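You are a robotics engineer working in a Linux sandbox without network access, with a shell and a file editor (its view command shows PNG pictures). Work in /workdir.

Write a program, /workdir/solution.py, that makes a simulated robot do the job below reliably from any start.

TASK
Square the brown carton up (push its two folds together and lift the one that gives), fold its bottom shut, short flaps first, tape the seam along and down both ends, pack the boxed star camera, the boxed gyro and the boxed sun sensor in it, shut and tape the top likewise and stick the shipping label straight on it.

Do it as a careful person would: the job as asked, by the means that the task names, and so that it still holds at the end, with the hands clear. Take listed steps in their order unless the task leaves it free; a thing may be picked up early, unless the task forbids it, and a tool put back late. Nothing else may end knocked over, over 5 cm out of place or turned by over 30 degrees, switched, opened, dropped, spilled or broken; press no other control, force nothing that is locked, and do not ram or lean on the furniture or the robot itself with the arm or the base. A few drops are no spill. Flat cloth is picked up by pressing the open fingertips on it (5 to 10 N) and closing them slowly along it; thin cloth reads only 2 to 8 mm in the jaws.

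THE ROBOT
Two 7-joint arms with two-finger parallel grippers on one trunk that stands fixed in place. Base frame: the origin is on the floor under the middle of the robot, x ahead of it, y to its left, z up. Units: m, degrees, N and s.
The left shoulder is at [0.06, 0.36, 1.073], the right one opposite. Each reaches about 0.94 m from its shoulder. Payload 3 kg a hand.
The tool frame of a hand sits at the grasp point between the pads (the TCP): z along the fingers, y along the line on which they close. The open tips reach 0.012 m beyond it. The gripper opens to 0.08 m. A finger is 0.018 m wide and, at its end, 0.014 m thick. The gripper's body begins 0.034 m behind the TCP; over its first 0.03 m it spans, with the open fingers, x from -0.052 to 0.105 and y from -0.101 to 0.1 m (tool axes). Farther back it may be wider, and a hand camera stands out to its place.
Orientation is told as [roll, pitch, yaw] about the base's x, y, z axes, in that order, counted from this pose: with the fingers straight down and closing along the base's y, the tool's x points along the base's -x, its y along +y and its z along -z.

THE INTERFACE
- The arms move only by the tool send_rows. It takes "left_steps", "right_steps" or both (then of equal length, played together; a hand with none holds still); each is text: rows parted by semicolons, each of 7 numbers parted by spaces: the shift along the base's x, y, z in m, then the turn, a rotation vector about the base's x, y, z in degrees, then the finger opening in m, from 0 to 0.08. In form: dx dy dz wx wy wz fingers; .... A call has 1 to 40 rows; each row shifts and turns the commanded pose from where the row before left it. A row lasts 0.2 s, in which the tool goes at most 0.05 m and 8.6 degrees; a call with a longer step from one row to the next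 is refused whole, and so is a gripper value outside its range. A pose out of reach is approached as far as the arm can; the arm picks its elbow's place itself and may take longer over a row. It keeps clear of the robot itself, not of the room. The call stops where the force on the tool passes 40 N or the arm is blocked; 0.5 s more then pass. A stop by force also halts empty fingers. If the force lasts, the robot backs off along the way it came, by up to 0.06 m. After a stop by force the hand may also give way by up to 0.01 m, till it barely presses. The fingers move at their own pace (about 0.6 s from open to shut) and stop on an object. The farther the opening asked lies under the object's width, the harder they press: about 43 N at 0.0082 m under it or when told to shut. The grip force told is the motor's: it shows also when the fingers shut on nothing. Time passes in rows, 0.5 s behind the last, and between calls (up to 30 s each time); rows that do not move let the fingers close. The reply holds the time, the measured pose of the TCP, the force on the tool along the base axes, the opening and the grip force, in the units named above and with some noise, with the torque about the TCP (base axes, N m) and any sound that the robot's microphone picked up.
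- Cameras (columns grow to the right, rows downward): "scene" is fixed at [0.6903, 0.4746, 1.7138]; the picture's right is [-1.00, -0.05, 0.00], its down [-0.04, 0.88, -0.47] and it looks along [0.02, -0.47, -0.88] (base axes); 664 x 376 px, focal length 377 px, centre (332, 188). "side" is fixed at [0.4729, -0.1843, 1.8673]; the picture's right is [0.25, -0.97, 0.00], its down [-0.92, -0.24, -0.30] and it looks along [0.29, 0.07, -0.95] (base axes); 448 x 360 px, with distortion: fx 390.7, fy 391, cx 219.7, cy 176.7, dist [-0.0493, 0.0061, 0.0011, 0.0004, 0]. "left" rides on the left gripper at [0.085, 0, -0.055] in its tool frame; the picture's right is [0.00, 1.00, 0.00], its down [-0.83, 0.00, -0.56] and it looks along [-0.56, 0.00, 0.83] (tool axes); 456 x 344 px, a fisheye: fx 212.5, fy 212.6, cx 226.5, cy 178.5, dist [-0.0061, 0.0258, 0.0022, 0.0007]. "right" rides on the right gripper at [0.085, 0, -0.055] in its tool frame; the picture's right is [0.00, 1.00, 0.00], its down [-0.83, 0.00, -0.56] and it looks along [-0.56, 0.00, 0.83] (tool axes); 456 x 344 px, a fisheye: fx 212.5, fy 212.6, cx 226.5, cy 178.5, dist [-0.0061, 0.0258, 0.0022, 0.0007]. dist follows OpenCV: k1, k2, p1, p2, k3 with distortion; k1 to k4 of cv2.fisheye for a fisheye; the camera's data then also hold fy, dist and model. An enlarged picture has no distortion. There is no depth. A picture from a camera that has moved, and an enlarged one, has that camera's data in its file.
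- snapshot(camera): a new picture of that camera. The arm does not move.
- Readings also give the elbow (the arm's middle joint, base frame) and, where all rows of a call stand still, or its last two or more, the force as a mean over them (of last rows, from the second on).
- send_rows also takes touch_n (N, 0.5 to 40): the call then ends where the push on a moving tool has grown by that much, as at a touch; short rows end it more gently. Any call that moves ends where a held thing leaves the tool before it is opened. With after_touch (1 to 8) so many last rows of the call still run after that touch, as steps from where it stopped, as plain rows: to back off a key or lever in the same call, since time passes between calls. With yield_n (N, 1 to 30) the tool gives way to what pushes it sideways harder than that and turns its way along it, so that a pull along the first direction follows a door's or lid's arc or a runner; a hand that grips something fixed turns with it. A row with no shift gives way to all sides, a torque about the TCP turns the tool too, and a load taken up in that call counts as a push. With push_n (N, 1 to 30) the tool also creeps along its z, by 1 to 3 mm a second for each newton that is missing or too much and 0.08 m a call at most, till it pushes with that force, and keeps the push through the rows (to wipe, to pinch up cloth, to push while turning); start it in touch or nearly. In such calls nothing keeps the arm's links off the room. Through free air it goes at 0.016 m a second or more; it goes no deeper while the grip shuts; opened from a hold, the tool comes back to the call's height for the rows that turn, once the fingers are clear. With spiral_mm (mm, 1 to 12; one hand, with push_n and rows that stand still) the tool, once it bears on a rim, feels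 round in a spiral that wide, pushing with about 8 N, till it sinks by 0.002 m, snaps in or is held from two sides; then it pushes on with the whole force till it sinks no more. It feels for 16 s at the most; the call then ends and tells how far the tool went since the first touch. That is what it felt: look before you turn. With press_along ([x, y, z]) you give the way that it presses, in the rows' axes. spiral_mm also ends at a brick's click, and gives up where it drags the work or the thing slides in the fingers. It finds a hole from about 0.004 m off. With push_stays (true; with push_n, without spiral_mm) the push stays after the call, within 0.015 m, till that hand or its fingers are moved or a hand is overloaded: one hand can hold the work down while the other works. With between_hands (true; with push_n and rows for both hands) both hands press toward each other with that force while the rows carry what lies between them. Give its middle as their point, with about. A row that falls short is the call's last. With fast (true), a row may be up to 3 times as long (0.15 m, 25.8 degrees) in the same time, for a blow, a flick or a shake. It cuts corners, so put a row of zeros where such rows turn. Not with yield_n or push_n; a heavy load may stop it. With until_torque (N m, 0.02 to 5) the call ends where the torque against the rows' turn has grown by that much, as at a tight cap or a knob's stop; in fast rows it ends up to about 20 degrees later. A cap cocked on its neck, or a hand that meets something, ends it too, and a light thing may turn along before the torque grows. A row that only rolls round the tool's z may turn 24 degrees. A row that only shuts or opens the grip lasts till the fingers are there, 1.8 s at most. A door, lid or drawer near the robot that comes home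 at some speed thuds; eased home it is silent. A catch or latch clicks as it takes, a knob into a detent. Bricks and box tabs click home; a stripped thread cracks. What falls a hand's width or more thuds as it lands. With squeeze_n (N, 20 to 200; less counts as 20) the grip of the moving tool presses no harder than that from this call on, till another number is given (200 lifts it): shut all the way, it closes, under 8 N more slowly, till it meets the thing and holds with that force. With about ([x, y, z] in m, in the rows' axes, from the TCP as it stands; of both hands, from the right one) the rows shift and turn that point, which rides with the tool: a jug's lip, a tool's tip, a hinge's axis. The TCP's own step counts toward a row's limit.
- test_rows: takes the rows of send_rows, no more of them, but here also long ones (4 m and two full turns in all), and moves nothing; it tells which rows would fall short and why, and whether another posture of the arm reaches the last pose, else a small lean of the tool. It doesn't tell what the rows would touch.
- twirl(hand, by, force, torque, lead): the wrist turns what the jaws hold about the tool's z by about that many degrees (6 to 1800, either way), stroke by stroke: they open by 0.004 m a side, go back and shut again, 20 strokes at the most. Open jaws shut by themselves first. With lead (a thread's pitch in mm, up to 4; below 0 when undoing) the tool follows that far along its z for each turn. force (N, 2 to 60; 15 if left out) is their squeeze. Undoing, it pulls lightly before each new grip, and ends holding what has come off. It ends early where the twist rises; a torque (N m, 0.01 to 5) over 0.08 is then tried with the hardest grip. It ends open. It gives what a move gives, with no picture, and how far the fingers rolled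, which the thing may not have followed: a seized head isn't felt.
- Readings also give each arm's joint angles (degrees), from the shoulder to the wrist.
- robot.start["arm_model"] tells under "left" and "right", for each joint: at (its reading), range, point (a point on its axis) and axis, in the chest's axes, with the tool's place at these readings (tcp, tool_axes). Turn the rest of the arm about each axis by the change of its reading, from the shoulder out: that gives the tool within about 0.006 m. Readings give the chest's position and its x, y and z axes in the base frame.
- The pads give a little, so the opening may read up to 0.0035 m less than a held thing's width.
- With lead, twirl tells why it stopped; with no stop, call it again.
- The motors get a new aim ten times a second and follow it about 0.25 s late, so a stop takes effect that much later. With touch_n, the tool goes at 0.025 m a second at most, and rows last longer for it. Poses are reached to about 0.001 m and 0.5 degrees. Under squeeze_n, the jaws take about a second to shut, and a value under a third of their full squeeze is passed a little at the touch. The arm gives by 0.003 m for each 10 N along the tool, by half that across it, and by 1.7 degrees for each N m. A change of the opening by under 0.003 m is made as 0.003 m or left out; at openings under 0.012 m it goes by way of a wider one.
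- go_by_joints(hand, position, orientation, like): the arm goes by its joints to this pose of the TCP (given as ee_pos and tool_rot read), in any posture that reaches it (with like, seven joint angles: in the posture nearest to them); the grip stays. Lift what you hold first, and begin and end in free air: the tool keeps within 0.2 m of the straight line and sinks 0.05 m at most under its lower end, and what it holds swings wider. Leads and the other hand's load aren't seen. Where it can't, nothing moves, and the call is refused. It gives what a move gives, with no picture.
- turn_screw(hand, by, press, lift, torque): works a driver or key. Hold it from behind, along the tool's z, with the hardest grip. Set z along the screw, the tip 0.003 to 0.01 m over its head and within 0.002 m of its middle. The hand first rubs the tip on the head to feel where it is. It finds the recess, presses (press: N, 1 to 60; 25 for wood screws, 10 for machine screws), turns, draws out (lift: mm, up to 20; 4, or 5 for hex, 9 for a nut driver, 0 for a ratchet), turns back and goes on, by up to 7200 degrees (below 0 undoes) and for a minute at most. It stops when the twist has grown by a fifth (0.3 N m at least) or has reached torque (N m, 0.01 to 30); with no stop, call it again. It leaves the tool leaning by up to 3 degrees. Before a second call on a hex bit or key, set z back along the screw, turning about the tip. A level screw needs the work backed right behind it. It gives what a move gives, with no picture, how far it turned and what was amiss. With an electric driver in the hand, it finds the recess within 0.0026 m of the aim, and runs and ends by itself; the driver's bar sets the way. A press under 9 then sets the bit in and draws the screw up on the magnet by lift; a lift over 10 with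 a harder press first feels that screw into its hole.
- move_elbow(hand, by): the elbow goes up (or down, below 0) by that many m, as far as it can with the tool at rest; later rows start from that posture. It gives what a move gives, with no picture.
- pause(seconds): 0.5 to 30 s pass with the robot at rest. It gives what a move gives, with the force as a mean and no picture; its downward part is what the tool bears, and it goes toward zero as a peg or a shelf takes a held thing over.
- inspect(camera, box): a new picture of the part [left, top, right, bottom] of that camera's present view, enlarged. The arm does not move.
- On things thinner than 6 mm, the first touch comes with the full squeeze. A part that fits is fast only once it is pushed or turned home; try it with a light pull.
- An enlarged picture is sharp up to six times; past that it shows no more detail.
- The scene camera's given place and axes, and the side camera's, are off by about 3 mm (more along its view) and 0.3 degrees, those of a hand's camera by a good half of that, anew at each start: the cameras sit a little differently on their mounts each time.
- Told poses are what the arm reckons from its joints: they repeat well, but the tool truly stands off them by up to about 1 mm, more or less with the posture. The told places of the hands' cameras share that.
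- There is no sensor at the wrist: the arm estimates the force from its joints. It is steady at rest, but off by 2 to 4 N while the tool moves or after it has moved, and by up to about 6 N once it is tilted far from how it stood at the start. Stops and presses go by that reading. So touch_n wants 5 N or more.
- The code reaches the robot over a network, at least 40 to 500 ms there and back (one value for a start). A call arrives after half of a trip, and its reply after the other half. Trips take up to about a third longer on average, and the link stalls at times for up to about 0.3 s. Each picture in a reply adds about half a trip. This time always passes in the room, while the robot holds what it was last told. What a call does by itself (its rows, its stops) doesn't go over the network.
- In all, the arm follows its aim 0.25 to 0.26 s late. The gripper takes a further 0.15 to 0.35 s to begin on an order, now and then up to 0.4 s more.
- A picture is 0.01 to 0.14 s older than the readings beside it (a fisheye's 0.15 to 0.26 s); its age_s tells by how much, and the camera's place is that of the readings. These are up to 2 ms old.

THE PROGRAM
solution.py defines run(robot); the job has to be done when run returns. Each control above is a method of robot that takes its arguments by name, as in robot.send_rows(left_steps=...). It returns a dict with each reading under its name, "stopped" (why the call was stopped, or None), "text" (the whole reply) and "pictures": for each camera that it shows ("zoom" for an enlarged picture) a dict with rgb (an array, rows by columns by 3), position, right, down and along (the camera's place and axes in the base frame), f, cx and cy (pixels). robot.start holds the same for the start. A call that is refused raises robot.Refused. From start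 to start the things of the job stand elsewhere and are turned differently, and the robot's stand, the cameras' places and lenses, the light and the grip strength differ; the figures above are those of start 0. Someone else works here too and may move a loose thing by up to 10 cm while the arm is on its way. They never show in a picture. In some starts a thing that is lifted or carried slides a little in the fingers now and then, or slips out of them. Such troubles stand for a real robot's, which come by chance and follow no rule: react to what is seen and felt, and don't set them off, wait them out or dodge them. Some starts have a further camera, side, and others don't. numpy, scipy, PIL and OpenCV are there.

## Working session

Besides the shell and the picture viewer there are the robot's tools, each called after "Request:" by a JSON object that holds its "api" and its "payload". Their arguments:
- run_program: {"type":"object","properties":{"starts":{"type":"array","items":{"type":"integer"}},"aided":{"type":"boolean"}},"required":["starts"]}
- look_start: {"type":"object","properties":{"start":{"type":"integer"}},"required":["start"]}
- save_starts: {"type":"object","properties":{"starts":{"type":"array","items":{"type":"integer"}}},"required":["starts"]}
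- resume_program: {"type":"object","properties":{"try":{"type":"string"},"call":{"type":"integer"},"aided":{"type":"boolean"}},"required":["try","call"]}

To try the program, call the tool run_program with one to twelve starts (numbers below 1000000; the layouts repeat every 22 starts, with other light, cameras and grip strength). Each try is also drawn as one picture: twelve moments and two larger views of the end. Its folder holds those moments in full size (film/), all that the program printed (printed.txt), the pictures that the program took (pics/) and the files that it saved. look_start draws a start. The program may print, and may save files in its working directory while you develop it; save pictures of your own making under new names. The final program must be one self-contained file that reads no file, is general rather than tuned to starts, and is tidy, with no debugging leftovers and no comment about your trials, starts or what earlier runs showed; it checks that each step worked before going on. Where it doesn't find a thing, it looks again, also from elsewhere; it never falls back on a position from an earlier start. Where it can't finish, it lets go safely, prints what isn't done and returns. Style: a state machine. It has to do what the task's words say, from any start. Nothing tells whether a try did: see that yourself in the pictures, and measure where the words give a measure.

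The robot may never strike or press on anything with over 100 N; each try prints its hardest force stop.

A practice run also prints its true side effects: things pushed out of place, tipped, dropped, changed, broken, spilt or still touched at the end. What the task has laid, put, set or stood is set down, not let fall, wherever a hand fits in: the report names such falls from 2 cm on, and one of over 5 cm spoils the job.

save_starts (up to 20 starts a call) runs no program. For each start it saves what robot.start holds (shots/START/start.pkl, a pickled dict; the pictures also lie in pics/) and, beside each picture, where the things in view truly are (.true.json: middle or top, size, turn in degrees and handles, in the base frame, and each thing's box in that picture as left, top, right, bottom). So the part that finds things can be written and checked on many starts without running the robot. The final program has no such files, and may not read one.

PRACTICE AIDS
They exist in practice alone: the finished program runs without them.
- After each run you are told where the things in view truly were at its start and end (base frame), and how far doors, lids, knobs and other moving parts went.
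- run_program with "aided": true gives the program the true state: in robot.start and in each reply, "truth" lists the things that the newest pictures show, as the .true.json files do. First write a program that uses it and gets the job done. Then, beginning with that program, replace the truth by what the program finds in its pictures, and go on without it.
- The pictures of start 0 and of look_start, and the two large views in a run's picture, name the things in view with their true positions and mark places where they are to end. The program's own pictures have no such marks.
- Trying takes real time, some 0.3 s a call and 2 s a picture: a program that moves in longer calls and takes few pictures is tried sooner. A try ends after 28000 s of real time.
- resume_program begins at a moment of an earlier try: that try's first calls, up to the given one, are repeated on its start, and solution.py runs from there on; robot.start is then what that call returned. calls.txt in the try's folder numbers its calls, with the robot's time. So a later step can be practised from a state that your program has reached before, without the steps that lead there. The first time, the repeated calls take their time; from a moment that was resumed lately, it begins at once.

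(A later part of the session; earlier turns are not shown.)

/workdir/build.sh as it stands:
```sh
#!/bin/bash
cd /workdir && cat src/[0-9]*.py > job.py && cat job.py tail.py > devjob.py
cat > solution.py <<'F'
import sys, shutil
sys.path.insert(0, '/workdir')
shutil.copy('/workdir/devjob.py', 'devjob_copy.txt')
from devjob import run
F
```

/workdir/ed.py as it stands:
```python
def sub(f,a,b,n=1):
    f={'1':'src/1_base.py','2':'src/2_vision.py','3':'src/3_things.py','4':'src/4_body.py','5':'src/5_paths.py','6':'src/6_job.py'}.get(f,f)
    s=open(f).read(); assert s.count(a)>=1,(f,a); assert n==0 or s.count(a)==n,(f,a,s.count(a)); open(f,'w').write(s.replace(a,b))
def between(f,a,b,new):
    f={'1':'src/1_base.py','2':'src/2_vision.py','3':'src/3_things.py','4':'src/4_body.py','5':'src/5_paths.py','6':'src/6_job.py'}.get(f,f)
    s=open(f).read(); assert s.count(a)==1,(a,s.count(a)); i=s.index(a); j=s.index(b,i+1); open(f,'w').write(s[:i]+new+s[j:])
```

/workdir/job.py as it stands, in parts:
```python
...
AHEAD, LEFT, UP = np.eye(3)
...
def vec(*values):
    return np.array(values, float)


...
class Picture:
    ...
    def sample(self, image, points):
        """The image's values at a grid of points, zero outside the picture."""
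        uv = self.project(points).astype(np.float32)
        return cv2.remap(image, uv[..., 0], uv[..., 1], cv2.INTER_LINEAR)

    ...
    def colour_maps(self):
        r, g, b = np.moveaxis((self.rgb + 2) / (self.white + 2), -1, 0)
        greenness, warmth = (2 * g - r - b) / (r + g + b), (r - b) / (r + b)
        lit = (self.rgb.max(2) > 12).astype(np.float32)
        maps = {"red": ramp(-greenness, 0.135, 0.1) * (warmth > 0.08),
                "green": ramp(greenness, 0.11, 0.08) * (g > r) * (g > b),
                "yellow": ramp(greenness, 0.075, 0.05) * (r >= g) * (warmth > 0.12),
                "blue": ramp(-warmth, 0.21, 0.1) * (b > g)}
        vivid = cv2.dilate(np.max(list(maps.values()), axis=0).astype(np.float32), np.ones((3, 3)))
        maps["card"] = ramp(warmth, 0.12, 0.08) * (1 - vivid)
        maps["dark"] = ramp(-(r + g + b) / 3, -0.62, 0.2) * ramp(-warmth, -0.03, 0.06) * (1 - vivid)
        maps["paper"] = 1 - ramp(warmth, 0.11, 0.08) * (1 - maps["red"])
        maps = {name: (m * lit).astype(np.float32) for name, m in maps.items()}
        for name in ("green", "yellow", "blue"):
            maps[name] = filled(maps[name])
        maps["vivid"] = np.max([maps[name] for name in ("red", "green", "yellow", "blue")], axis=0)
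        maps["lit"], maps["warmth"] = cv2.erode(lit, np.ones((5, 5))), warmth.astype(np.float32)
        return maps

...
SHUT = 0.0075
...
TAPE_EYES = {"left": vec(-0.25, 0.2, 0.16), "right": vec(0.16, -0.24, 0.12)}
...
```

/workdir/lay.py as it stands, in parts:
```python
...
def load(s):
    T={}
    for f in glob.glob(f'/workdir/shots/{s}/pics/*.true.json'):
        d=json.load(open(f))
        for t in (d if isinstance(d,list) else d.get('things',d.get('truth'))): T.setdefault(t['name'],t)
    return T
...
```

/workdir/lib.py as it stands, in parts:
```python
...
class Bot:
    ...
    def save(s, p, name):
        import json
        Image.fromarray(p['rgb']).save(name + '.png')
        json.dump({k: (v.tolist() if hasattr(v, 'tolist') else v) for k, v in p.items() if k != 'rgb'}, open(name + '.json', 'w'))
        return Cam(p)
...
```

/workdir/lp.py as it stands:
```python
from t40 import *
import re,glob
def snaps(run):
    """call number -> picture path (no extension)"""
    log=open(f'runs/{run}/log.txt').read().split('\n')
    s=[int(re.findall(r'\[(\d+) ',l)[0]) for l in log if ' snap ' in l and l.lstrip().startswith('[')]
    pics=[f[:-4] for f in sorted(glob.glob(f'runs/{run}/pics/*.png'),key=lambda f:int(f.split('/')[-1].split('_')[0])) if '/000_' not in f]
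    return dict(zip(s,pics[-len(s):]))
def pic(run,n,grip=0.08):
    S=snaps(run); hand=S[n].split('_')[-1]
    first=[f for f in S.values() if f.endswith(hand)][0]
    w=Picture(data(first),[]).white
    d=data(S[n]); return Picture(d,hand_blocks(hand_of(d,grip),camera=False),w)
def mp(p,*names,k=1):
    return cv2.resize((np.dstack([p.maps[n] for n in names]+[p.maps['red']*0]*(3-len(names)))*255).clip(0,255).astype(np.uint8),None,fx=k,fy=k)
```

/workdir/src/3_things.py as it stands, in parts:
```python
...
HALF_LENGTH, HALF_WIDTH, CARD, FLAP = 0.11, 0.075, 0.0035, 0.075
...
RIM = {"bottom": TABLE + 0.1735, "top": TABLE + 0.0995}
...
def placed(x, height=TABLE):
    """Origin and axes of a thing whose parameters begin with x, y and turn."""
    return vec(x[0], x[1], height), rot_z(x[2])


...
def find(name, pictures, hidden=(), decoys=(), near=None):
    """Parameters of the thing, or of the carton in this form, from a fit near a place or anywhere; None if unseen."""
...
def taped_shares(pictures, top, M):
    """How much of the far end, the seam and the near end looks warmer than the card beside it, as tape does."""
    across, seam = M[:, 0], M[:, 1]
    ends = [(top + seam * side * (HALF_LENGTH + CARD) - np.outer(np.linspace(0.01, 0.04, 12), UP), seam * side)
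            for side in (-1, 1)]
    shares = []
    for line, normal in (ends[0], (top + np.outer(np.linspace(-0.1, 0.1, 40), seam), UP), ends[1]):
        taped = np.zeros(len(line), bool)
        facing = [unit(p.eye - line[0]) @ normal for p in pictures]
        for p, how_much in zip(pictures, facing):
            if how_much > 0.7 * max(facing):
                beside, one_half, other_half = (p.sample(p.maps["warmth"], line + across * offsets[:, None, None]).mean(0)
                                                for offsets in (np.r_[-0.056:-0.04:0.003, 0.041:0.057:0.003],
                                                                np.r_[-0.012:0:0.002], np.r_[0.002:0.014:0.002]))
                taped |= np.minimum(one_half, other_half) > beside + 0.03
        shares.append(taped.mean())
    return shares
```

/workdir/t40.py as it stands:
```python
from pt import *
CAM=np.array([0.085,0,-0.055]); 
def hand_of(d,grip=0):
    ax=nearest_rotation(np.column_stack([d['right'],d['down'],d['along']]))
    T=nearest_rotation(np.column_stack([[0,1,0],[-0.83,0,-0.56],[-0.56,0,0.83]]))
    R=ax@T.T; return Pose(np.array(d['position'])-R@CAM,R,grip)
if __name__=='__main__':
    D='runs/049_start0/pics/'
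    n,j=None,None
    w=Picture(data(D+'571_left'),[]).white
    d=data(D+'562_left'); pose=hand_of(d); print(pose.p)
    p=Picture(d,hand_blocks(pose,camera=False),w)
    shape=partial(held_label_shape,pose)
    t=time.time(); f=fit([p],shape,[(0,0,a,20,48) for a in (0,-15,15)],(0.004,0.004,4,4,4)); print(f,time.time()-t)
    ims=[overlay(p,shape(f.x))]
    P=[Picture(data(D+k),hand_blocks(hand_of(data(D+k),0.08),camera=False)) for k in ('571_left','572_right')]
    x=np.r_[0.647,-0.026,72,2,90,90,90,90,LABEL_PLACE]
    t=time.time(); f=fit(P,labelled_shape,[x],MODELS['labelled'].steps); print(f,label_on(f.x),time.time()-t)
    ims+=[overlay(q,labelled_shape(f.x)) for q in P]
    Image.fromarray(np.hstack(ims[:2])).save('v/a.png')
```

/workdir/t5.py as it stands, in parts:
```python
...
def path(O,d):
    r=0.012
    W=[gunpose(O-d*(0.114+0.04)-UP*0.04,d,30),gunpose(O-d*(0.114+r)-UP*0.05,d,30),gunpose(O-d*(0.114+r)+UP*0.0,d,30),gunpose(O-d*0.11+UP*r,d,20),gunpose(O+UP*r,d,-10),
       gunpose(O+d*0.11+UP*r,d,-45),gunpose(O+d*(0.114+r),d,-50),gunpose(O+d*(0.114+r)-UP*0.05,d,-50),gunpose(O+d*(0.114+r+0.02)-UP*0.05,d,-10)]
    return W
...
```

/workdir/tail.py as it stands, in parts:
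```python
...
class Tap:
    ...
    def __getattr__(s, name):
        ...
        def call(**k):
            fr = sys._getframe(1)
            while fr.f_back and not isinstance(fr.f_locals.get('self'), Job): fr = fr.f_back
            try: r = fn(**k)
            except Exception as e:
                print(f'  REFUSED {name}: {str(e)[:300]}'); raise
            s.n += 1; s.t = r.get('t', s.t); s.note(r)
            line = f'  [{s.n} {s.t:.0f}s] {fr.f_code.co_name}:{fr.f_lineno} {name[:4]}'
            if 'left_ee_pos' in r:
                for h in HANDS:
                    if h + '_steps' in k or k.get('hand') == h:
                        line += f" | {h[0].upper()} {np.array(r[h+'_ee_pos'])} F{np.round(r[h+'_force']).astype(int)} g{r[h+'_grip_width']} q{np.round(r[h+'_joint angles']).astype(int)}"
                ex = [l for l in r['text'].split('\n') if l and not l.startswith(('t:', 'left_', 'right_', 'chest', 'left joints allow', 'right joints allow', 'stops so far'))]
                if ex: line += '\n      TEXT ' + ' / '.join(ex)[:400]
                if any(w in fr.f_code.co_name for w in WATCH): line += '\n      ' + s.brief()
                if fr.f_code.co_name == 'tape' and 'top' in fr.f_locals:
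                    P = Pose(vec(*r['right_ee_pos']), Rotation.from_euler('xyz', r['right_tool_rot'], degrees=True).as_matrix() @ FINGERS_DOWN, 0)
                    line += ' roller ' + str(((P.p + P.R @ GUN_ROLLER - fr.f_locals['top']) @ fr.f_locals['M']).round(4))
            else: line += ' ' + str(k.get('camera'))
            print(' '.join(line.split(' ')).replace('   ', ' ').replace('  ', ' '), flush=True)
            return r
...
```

```bash
cd /workdir && python3 - <<'E'
s=open('lp.py').read()
s=s.replace('''    log=open(f'runs/{run}/log.txt').read().split('\\n')
''','''    if not os.path.exists(f'runs/{run}/log.txt'):
        s=[int(l.split()[0]) for l in open(f'runs/{run}/calls.txt') if 'snapshot' in l]
        return dict(zip(s,[f[:-4] for f in sorted(glob.glob(f'runs/{run}/pics/*.png'),key=lambda f:int(f.split('/')[-1].split('_')[0])) if '/000_' not in f]))
    log=open(f'runs/{run}/log.txt').read().split('\\n')
''').replace('import re,glob','import re,glob,os')
open('lp.py','w').write(s)
E
cat > t70.py <<'E'
from lp import *
run='072_start120'
P=[pic(run,n) for n in (311,312,315,316)]
x=find('top',P[2:],near=[vec(0.643,0.01,72,0,90,90,90,90)]); print(x)
top,M=placed(x,RIM['top']+SHUT)
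print(taped_shares(P,top,M))
for i in range(4): print(i,np.round(taped_shares([P[i]],top,M),2))
ims=[p.rgb.clip(0,255).astype(np.uint8) for p in P]
Image.fromarray(np.vstack([np.hstack(ims[:2]),np.hstack(ims[2:])])).resize((1368,1032)).save('v/a.png')
E
python3 t70.py
```

```text
[ 0.646   0.0081 71.4375  3.7812 90.     90.     90.1875 76.5   ]
[np.float64(0.8333333333333334), np.float64(1.0), np.float64(1.0)]
0 [0. 1. 1.]
1 [0.83 0.75 0.  ]
2 [0. 1. 1.]
3 [0. 1. 0.]
```

View /workdir/v/a.png

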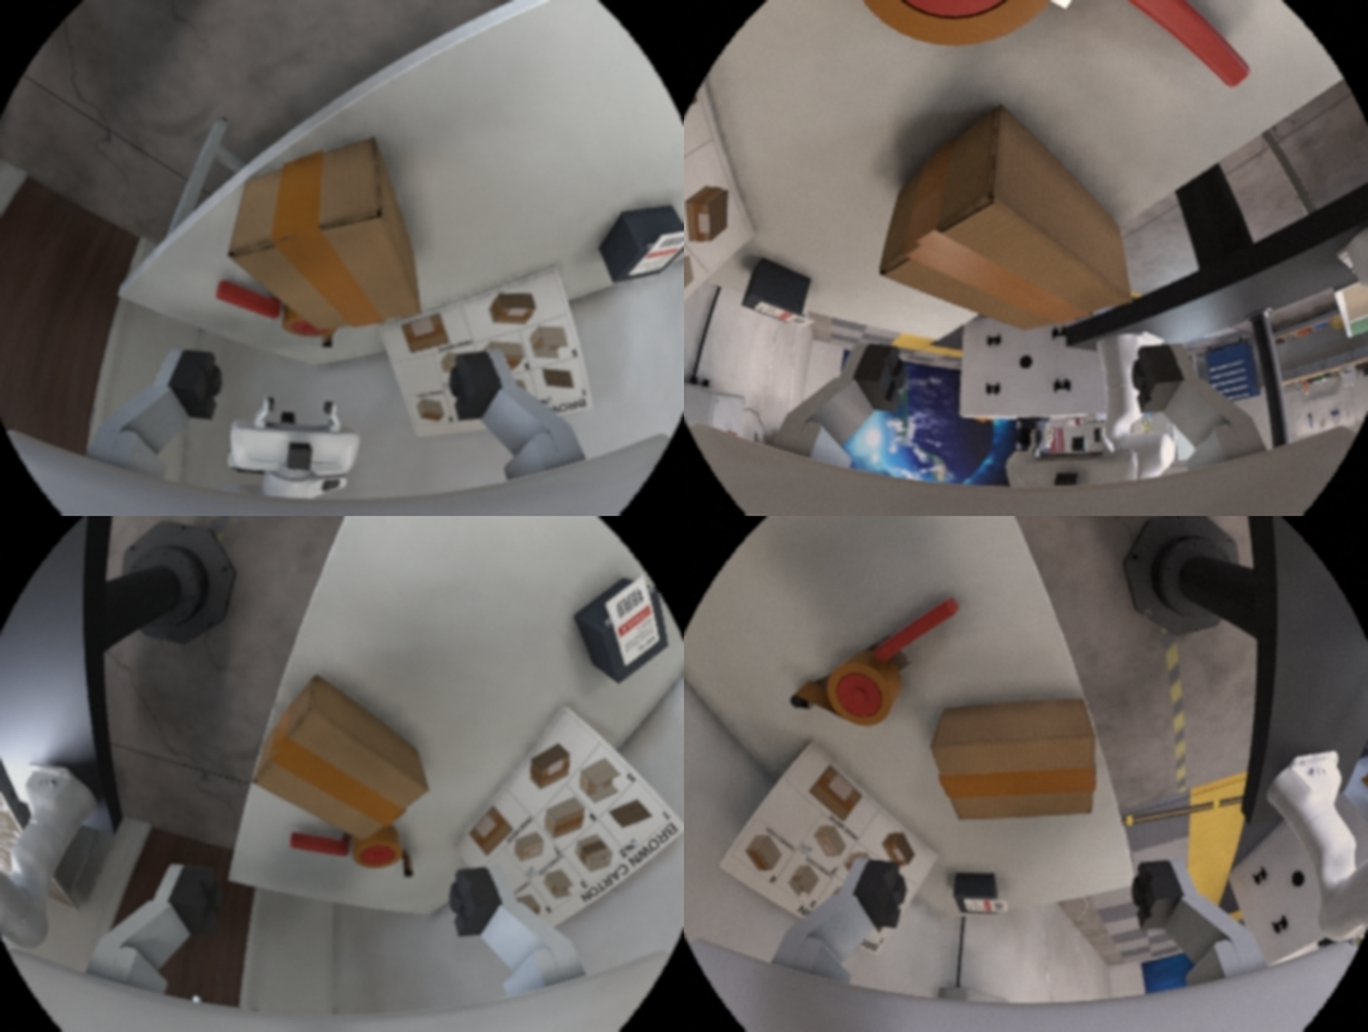

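```bash
cd /workdir && cat t66.py; cat > t71.py <<'E'
from lp import *
import sys
def checks(run):
    S=snaps(run); ns=sorted(S); out=[]
    for a,b in zip(ns,ns[1:]):
        if b==a+1 and S[a].endswith('left') and S[b].endswith('right'):
            l,r=json.load(open(S[a]+'.json')),json.load(open(S[b]+'.json'))
            pl,pr=np.array(l['position']),np.array(r['position'])
            if np.linalg.norm(pl-pr-(TAPE_EYES['left']-TAPE_EYES['right']))<0.06:
                later=[n for n in ns if n>b][:2]
                out.append((a,b,*later,'bottom' if pl[2]>1.04 else 'top',pl-TAPE_EYES['left']))
    return out
def profile(p,top,M,side,depths):
    across,seam=M[:,0],M[:,1]
    line=top+seam*side*(HALF_LENGTH+CARD)-np.outer(depths,UP)
    res=[]
    for img in (p.maps['warmth'],np.log(p.rgb.sum(2)+5)):
        b,h1,h2=(p.sample(img,line+across*o[:,None,None]).mean(0) for o in (np.r_[-0.056:-0.04:0.003,0.041:0.057:0.003],np.r_[-0.012:0:0.002],np.r_[0.002:0.014:0.002]))
        res.append(np.minimum(h1,h2)-b)
    return res
if __name__=='__main__':
  for run in sys.argv[1:]:
    for a,b,c,d,form,top in checks(run)[:4]:
        P=[pic(run,n) for n in (a,b,c,d)]
        x=find(form,P[2:],near=[vec(*top[:2],72,0,90,90,90,90)])
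        if x is None: print(run,a,'nofit'); continue
        top,M=placed(x,RIM[form]+SHUT); D=np.arange(0.006,0.056,0.004)
        w,l=profile(P[1],top,M,-1,D); w2,_=profile(P[0],top,M,1,D)
        print(run[4:],form[0],np.round(taped_shares(P,top,M),2).tolist(),'far',' '.join(f'{v*100:.0f}' for v in w),'| near',' '.join(f'{v*100:.0f}' for v in w2[:10:3]))
E
python3 t71.py $(ls runs | grep ^072)
```

```text
from t64 import *
ims=[]
for run,i in [a.split(':') for a in sys.argv[1:]]:
    calls,form,x,l=checks(run)[int(i)]
    top,M=placed(x,RIM[form]+SHUT); row=[]
    for c,side in ((calls[-1],-1),(calls[-2],1)):
        p=pic(run,c); at=top+M[:,1]*side*0.1135-UP*0.035
        ax=axes_from(unit(at-p.eye),-UP); ax=np.column_stack([np.cross(ax[:,1],ax[:,2]),ax[:,1],ax[:,2]]); 
        z=ax[:,2]; r=unit(np.cross(z,UP)); d=np.cross(z,r)
        u,v=np.meshgrid(np.linspace(-0.075,0.075,300),np.linspace(-0.065,0.065,260))
        im=p.sample(p.rgb,at+u[...,None]*r+v[...,None]*d); im=(255*(im/np.percentile(im,75)*0.45).clip(0,1)**0.8).astype(np.uint8)
        row.append(im.copy())
    im=np.hstack(row); cv2.putText(im,run+':'+i+' '+form,(2,12),0,0.45,(255,255,0)); ims.append(im)
if len(ims)%2: ims.append(ims[0]*0)
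Image.fromarray(np.vstack([np.hstack(ims[i:i+2]) for i in range(0,len(ims),2)])).save('v/a.png')
start110 b [1.0, 1.0, 1.0] far 9 13 13 13 13 11 11 12 13 11 10 11 11 | near 38 38 38 37
start110 t [1.0, 1.0, 1.0] far 10 11 10 9 9 8 8 8 8 9 12 14 15 | near 33 37 36 35
start113 b [1.0, 1.0, 1.0] far 8 9 9 8 7 7 6 7 7 6 6 6 6 | near 36 35 35 35
start113 t [1.0, 1.0, 1.0] far 1 8 8 7 6 5 5 5 6 6 8 11 12 | near 34 35 35 34
start114 b [1.0, 1.0, 1.0] far 14 17 16 15 15 16 15 14 14 14 14 13 12 | near 37 38 37 37
start114 t [1.0, 1.0, 1.0] far -3 7 6 6 5 6 5 5 4 4 7 10 12 | near 34 36 36 36
start115 b [1.0, 1.0, 1.0] far 10 13 12 13 13 13 13 12 12 13 11 11 12 | near 21 37 37 37
start115 t [1.0, 1.0, 1.0] far -3 7 9 8 8 8 7 7 7 8 8 10 12 | near 25 36 36 36
start118 b [1.0, 1.0, 1.0] far 7 14 13 13 14 15 13 11 12 12 9 10 9 | near 33 37 37 37
start118 t [1.0, 1.0, 1.0] far -5 7 9 8 7 6 5 5 5 7 7 9 12 | near 32 36 36 36
start119 b [1.0, 1.0, 1.0] far 15 15 15 14 14 13 13 12 12 12 11 11 11 | near 26 36 37 37
start119 t [1.0, 1.0, 1.0] far 6 5 5 4 4 4 4 3 3 5 7 10 12 | near 23 35 35 35
start120 b [1.0, 1.0, 1.0] far 2 8 6 7 7 7 7 7 6 6 7 6 6 | near 30 37 36 37
start120 t [0.83, 1.0, 1.0] far -7 -6 5 5 5 4 5 4 3 3 3 3 5 | near 30 36 36 37
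start120 t [0.42, 1.0, 1.0] far -7 -3 6 3 3 3 3 2 2 2 2 3 6 | near 24 36 35 35
start120 t [0.0, 1.0, 1.0] far -4 -3 2 1 1 1 0 0 -1 -0 1 1 2 | near 29 35 35 35
start122 b [1.0, 1.0, 1.0] far 11 13 12 13 13 12 12 11 12 11 11 11 12 | near 36 36 37 36
start122 t [1.0, 1.0, 1.0] far 4 8 8 7 7 6 6 6 6 7 10 12 13 | near 33 37 36 36
start123 b [1.0, 1.0, 1.0] far 7 10 9 9 8 7 7 7 8 7 7 8 7 | near 30 37 36 37
start123 t [1.0, 1.0, 1.0] far 2 8 7 6 6 5 5 5 5 5 7 9 11 | near 24 35 35 35
start124 b [1.0, 1.0, 1.0] far 5 12 12 13 12 11 11 11 11 10 10 10 11 | near 39 38 39 39
start124 t [1.0, 1.0, 1.0] far 10 10 10 10 10 10 9 9 9 9 12 14 15 | near 33 35 36 35
start126 b [1.0, 1.0, 1.0] far 6 12 10 11 12 11 12 11 12 10 9 9 10 | near 25 37 36 36
start126 t [1.0, 1.0, 1.0] far -2 7 8 8 7 5 6 5 4 5 6 8 10 | near 26 35 34 35
```

```bash
cd /workdir && cat > t72.py <<'E'
from t71 import *
def feats(p):
    r,g,b=np.moveaxis((p.rgb+2)/(p.white+2),-1,0)
    return [(r-b)/(r+b),(r-g)/(r+g),-(2*g-r-b)/(r+g+b),np.log(r+g+b)]
def prof(p,top,M,side,depths):
    across,seam=M[:,0],M[:,1]
    line=top+seam*side*(HALF_LENGTH+CARD)-np.outer(depths,UP); res=[]
    for img in feats(p):
        img=img.astype(np.float32)
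        b,h1,h2=(p.sample(img,line+across*o[:,None,None]).mean(0) for o in (np.r_[-0.056:-0.04:0.003,0.041:0.057:0.003],np.r_[-0.012:0:0.002],np.r_[0.002:0.014:0.002]))
        res.append(np.minimum(h1,h2)-b)
    return res
if __name__=='__main__':
  for run in sys.argv[1:]:
    for a,b,c,d,form,top in checks(run)[:4]:
        P=[pic(run,n) for n in (a,b,c,d)]
        x=find(form,P[2:],near=[vec(*top[:2],72,0,90,90,90,90)])
        if x is None: print(run,a,'nofit'); continue
        top,M=placed(x,RIM[form]+SHUT); D=np.arange(0.010,0.046,0.006)
        print(run[4:],form[0],' | '.join(' '.join(f'{v*1000:3.0f}' for v in w) for w in prof(P[1],top,M,-1,D)))
E
python3 t72.py 072_start120 072_start119 072_start114 072_start113 072_start118; grep -H shares runs/0[56]*/log.txt | grep -v "\[1. 1. 1.\]" | cut -c1-80 | head -30
```

```text
start120 b  75  62  68  74  67  60 |  42  43  50  51  48  43 |  17  26  30  32  31  26 |  92  83  36  23  63  41
start120 t -56  56  50  42  37  32 |   3  41  38  35  37  35 |  34  24  26  23  22  25 | 630  69  77  76  61  80
start120 t -30  49  28  30  22  23 |  11  38  35  34  34  37 |  31  27  27  28  28  31 | 492 100  93  82  83 102
start120 t -30  18  13   4   3  -7 |  15  33  29  25  28  21 |  36  27  26  28  27  25 | 596 163 116 100  90  91
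start119 b 151 144 141 127 121 120 |  73  73  72  71  67  68 |  25  28  26  34  31  31 |  -3 -22 -21 -24  -8  -5
start119 t  53  49  40  37  32  36 |  45  47  43  37  39  38 |  30  35  36  31  36  31 | 120  98  84  94 141 148
start114 b 172 155 153 151 139 144 |  79  75  72  73  71  73 |  23  27  24  23  29  28 |  24 -35 -31 -28 -21 -24
start114 t  67  57  55  55  47  38 |  49  41  46  47  41  41 |  31  27  34  33  29  30 | 100  83  61  69 102 130
start113 b  90  85  70  64  65  67 |  59  54  52  47  50  44 |  30  31  34  30  34  26 |  92  50  59  58  36  49
start113 t  79  75  61  49  48  57 |  61  50  46  45  43  45 |  37  30  32  34  33  31 |  82  74  59  62  90 102
start118 b 135 144 140 137 114 117 |  73  74  65  67  65  62 |  32  30  21  25  29  27 |  34 -30 -15 -22   9  23
start118 t  66  87  73  53  47  62 |  53  50  50  44  46  52 |  33  24  25  33  39  27 | 122  50  54  46  58  61
runs/051_start14/log.txt:    shares [0.83 1.   1.  ]
runs/051_start2/log.txt:    shares [0.58 1.   1.  ]
runs/053_start11/log.txt:    shares [0.42 1.   1.  ]
runs/053_start3/log.txt:    shares [0.75 1.   1.  ]
runs/054_start19/log.txt:    shares [1.   1.   0.33]
runs/054_start20/log.txt:    shares [0.58 1.   1.  ]
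runs/054_start7/log.txt:    shares [1.  1.  0.5]
runs/054_start7/log.txt:    shares [1.   1.   0.67]
runs/054_start8/log.txt:    shares [0.42 1.   1.  ]
runs/054_start9/log.txt:    shares [0. 1. 1.]
runs/054_start9/log.txt:    shares [0.83 1.   1.  ]
runs/056_start1/log.txt:    shares [0.25 1.   1.  ]
runs/056_start1/log.txt:    shares [0.33 1.   1.  ]
runs/056_start1/log.txt:    shares [0.08 1.   1.  ]
runs/056_start1/log.txt:    shares [0.33 1.   1.  ]
runs/056_start1/log.txt:    shares [0.17 1.   1.  ]
runs/056_start1/log.txt:    shares [0.25 1.   1.  ]
runs/056_start12/log.txt:    shares [0.58 1.   1.  ]
runs/056_start13/log.txt:    shares [0.75 1.   1.  ]
runs/056_start17/log.txt:    shares [0. 1. 1.]
runs/056_start17/log.txt:    shares [0. 1. 1.]
runs/056_start17/log.txt:    shares [0. 1. 1.]
runs/056_start17/log.txt:    shares [0. 1. 1.]
runs/056_start17/log.txt:    shares [0. 1. 1.]
runs/056_start17/log.txt:    shares [0. 1. 1.]
runs/056_start17/log.txt:    shares [0. 1. 1.]
runs/056_start17/log.txt:    shares [0. 1. 1.]
runs/056_start21/log.txt:    shares [0.58 1.   1.  ]
runs/056_start4/log.txt:    shares [0.42 1.   1.  ]
runs/057_start17/log.txt:    shares [0. 1. 1.]
```

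```bash
cd /workdir && cat > t73.py <<'E'
import t64
from t72 import prof,pic,sys,np,placed,RIM,SHUT,unit
for run in sys.argv[1:]:
    for calls,form,x,l in t64.checks(run)[:3]:
        top,M=placed(x,RIM[form]+SHUT); D=np.arange(0.010,0.046,0.006)
        p=pic(run,calls[-1]); R=prof(p,top,M,-1,D); N=prof(pic(run,calls[-2]),top,M,1,D)
        f=lambda w:' '.join(f'{v*1000:3.0f}' for v in w)
        print(run[:3]+run[9:],form[0],l.strip()[7:],f(R[0]),'|',f(R[2]),'| near',f(N[2][::2]))
E
python3 t73.py 056_start17 054_start9 056_start1 054_start8 056_start4 056_start21 056_start12 054_start19 054_start7 053_start11
```

```text
05617 b [0. 1. 1.]   1  -2  -2  -3   3   2 |   2  -1  -3  -5  -2   1 | near -20 -19 -16
05617 b [0. 1. 1.]  -2  -4   3  -4  -1  14 |  -5  -1  -4  -2  -1   1 | near -23 -17 -19
05617 b [0. 1. 1.]  -1  -0  -1   3  -0  21 |  -5  -2  -2  -2   1   4 | near -17 -19 -22
0549 b [1. 1. 1.] 173 160 156 138 129 129 |  30  31  35  22  28  30 | near -20 -21 -16
0549 t [0. 1. 1.]  15   3  -6  -2 -12  23 |  -9   3  11  -6   1   3 | near -18 -15 -13
0549 t [0.83 1.   1.  ]  86  82  67  74  54  70 |  35  31  32  31  29  32 | near -11 -13 -18
0561 b [1. 1. 1.] 157 158 139 135 132 123 |  16  22  24  21  30  32 | near -15 -19 -22
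0561 t [0.25 1.   1.  ]  58  63  62  50  52  51 |  31  33  28  29  35  36 | near -10 -14 -14
0561 t [0.33 1.   1.  ]  71  67  63  60  54  54 |  34  30  26  28  28  29 | near -14 -16 -18
0548 b [1. 1. 1.] 142 130 127 124 115 126 |  29  30  23  28  29  28 | near -18 -23 -21
0548 t [0.42 1.   1.  ]  78  67  63  60  45  49 |  34  24  32  27  30  36 | near -15 -23 -16
0564 b [1. 1. 1.] 167 160 159 152 146 143 |  21  28  24  28  26  22 | near -24 -19 -23
0564 t [0.42 1.   1.  ]  82  68  69  68  62  62 |  32  29  32  32  35  33 | near -19 -11 -23
05621 b [1. 1. 1.] 138 142 131 122 131 131 |  25  20  28  30  27  17 | near -30 -19 -22
05621 t [0.58 1.   1.  ] 101  81  62  70  62  75 |  31  26  33  34  33  38 | near -24 -17 -24
05612 b [1. 1. 1.] 100 130 128 132 127 130 |  21  28  30  27  24  33 | near -19 -16 -21
05612 t [0.58 1.   1.  ]  48  74  76  74  62  60 |  31  27  24  26  32  30 | near -24 -20 -13
05419 b [1. 1. 1.] 149 141 140 136 134 137 |  26  25  31  26  30  28 | near -12 -19 -18
05419 t [1.   1.   0.33] 119 110 115 108 105  97 |  27  26  28  28  31  29 | near   2   0  -4
05419 t [1. 1. 1.] 125 120 112 117 103 101 |  25  28  32  30  27  27 | near -13 -19 -18
0547 b [1.  1.  0.5] 177 162 163 156 156 146 |  19  24  23  24  19  20 | near -15  -4  -2
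0547 t [1.   1.   0.67]  99  86  77  87  89  73 |  23  27  31  23  17  32 | near -17 -20   2
05311 b [1. 1. 1.] 127 114 122 109 109 101 |  29  28  27  27  26  26 | near -26 -25 -24
05311 t [0.42 1.   1.  ]  75  73  62  59  57  58 |  26  28  31  30  31  27 | near -26 -22 -19
```

```bash
cd /workdir && python3 - <<'E'
from ed import *
sub('2','''        maps["lit"], maps["warmth"] = cv2.erode(lit, np.ones((5, 5))), warmth.astype(np.float32)
''','''        maps["lit"] = cv2.erode(lit, np.ones((5, 5)))
        maps["tapelike"] = np.dstack([warmth / 0.03, -greenness / 0.015]).astype(np.float32)
''')
sub('3','''    """How much of the far end, the seam and the near end looks warmer than the card beside it, as tape does."""''',
'''    """How much of the far end, the seam and the near end looks taped: warmer than the card, or redder where it shines."""''')
sub('3','p.maps["warmth"]','p.maps["tapelike"]')
sub('3','taped |= np.minimum(one_half, other_half) > beside + 0.03','taped |= np.any(np.minimum(one_half, other_half) > beside + 1, axis=1)')
E
./build.sh; cat > t74.py <<'E'
import t64,t71
from lp import *
import sys
for run in sys.argv[1:]:
    out=[]
    if run<'068':
        for calls,form,x,l in t64.checks(run)[:3]:
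            out.append((form[0],np.round(taped_shares([pic(run,c) for c in calls],*placed(x,RIM[form]+SHUT)),2).tolist()))
    else:
        for a,b,c,d,form,top in t71.checks(run)[:4]:
            P=[pic(run,n) for n in (a,b,c,d)]; x=find(form,P[2:],near=[vec(*top[:2],72,0,90,90,90,90)])
            out.append((form[0],np.round(taped_shares(P,*placed(x,RIM[form]+SHUT)),2).tolist()))
    print(run,*out)
E
python3 t74.py 056_start17 054_start9 056_start1 054_start19 054_start7 072_start120 072_start119 072_start114
python3 - <<'E'
import sys; sys.path.insert(0,'/workdir')
from lp import *
run='072_start112'; S=snaps(run); calls={int(l.split()[0]):float(l.split()[1]) for l in open(f'runs/{run}/calls.txt')}
print(' '.join(f"{n}:{calls[n]:.0f}{f.split('_')[-1][0]}" for n,f in S.items() if 170<calls[n]<420))
E
```

```text
056_start17 ('b', [0.0, 1.0, 1.0]) ('b', [0.0, 1.0, 1.0]) ('b', [0.0, 1.0, 1.0])
054_start9 ('b', [1.0, 1.0, 1.0]) ('t', [0.0, 1.0, 1.0]) ('t', [1.0, 1.0, 1.0])
056_start1 ('b', [1.0, 1.0, 1.0]) ('t', [1.0, 1.0, 1.0]) ('t', [1.0, 1.0, 1.0])
054_start19 ('b', [1.0, 1.0, 1.0]) ('t', [1.0, 1.0, 0.0]) ('t', [1.0, 1.0, 1.0])
054_start7 ('b', [1.0, 1.0, 0.5]) ('t', [1.0, 1.0, 0.58])
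072_start120 ('b', [1.0, 1.0, 1.0]) ('t', [1.0, 1.0, 1.0]) ('t', [1.0, 1.0, 1.0]) ('t', [1.0, 1.0, 1.0])
072_start119 ('b', [1.0, 1.0, 1.0]) ('t', [1.0, 1.0, 1.0])
072_start114 ('b', [1.0, 1.0, 1.0]) ('t', [1.0, 1.0, 1.0])
92:192l 93:193r 95:197l 96:197r 106:225l 107:226r 116:246l 117:247r 124:267l 125:268r 134:290l 135:290r 142:309l 143:309r 145:313r 150:324r 154:331r 157:338r 165:358r 172:372l 173:373r 175:376l 176:377r 178:381r 183:392r 187:399r 190:406r
```

```bash
cd /workdir && cat > t75.py <<'E'
from lp import *
run='072_start112'
ns=(154,157,187,190)
P=[pic(run,n,0.022) for n in ns]
ims=[p.rgb.clip(0,255).astype(np.uint8) for p in P]
Image.fromarray(np.vstack([np.hstack(ims[:2]),np.hstack([mp(p,'red','lit') for p in P[:2]])])).resize((1368,1032)).save('v/a.png')
E
python3 t75.py
```

```text
(no output)
```

View /workdir/v/a.png

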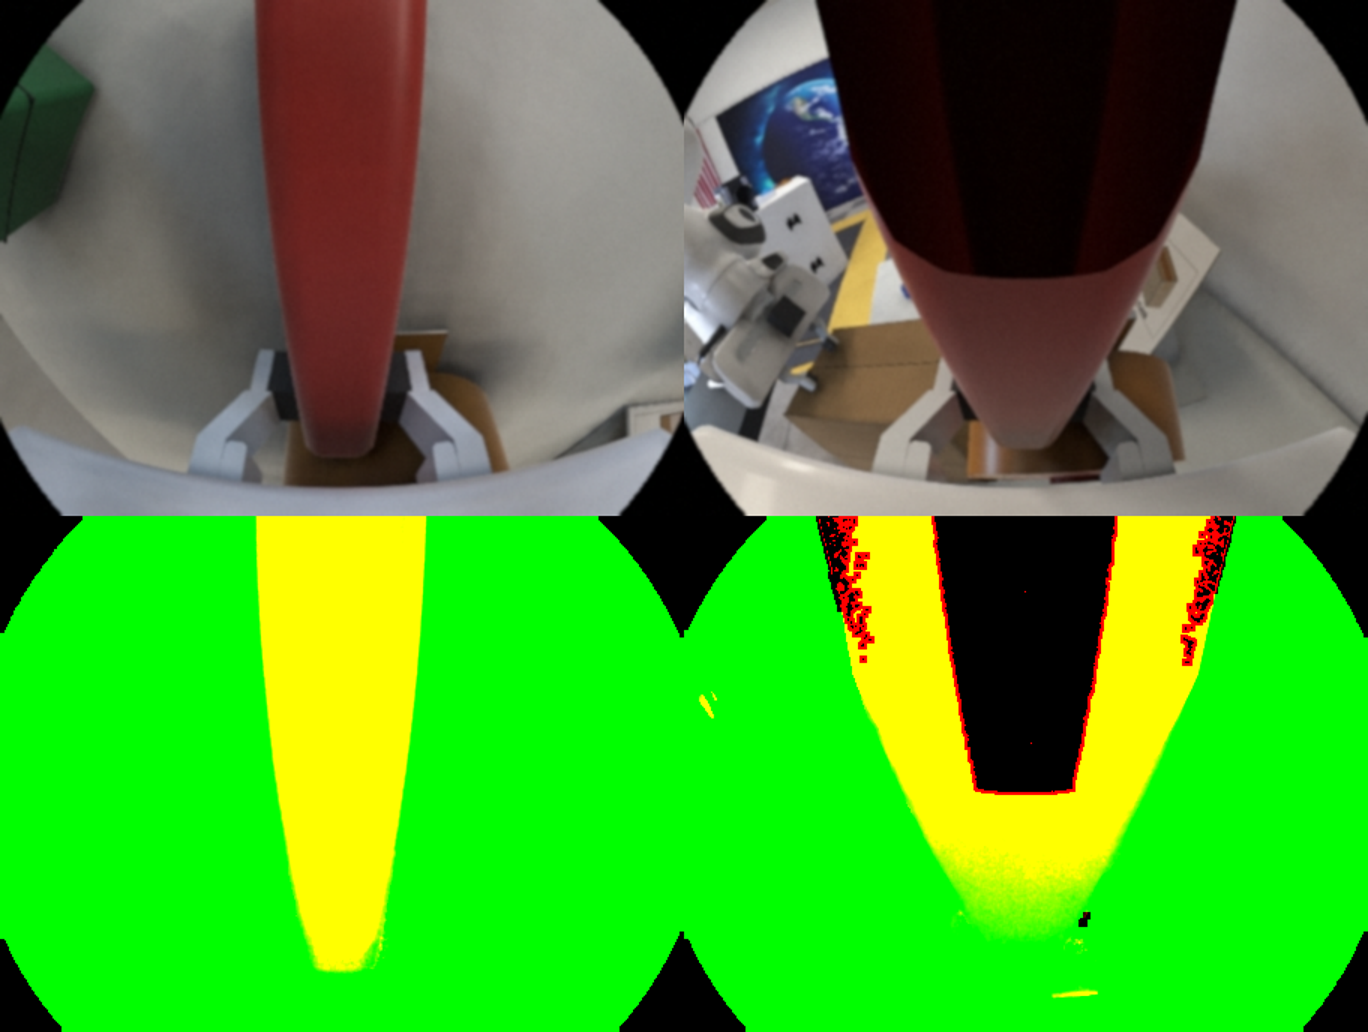

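```bash
cd /workdir && cat > cfg.py <<'E'
RESUME=None
WATCH=('square_up','tip_over','fold_','spread','drag','tape','label','pack','push_gyro','set_down','take','_gun','tumble','draw')
def hook(job):
    print('  GRIPF', job.body.readings.get('right_gripper_force'), job.body.readings.get('left_gripper_force'))
    return job.visits.get(('tape','bottom',6),0)>=2
E
python3 - <<'E'
s=open('/workdir/tail.py').read()
s=s.replace("""g{r[h+'_grip_width']} q""","""g{r[h+'_grip_width']}/{r[h+'_gripper_force']:.0f} q""")
open('/workdir/tail.py','w').write(s)
E
./build.sh
```

```text
(no output)
```

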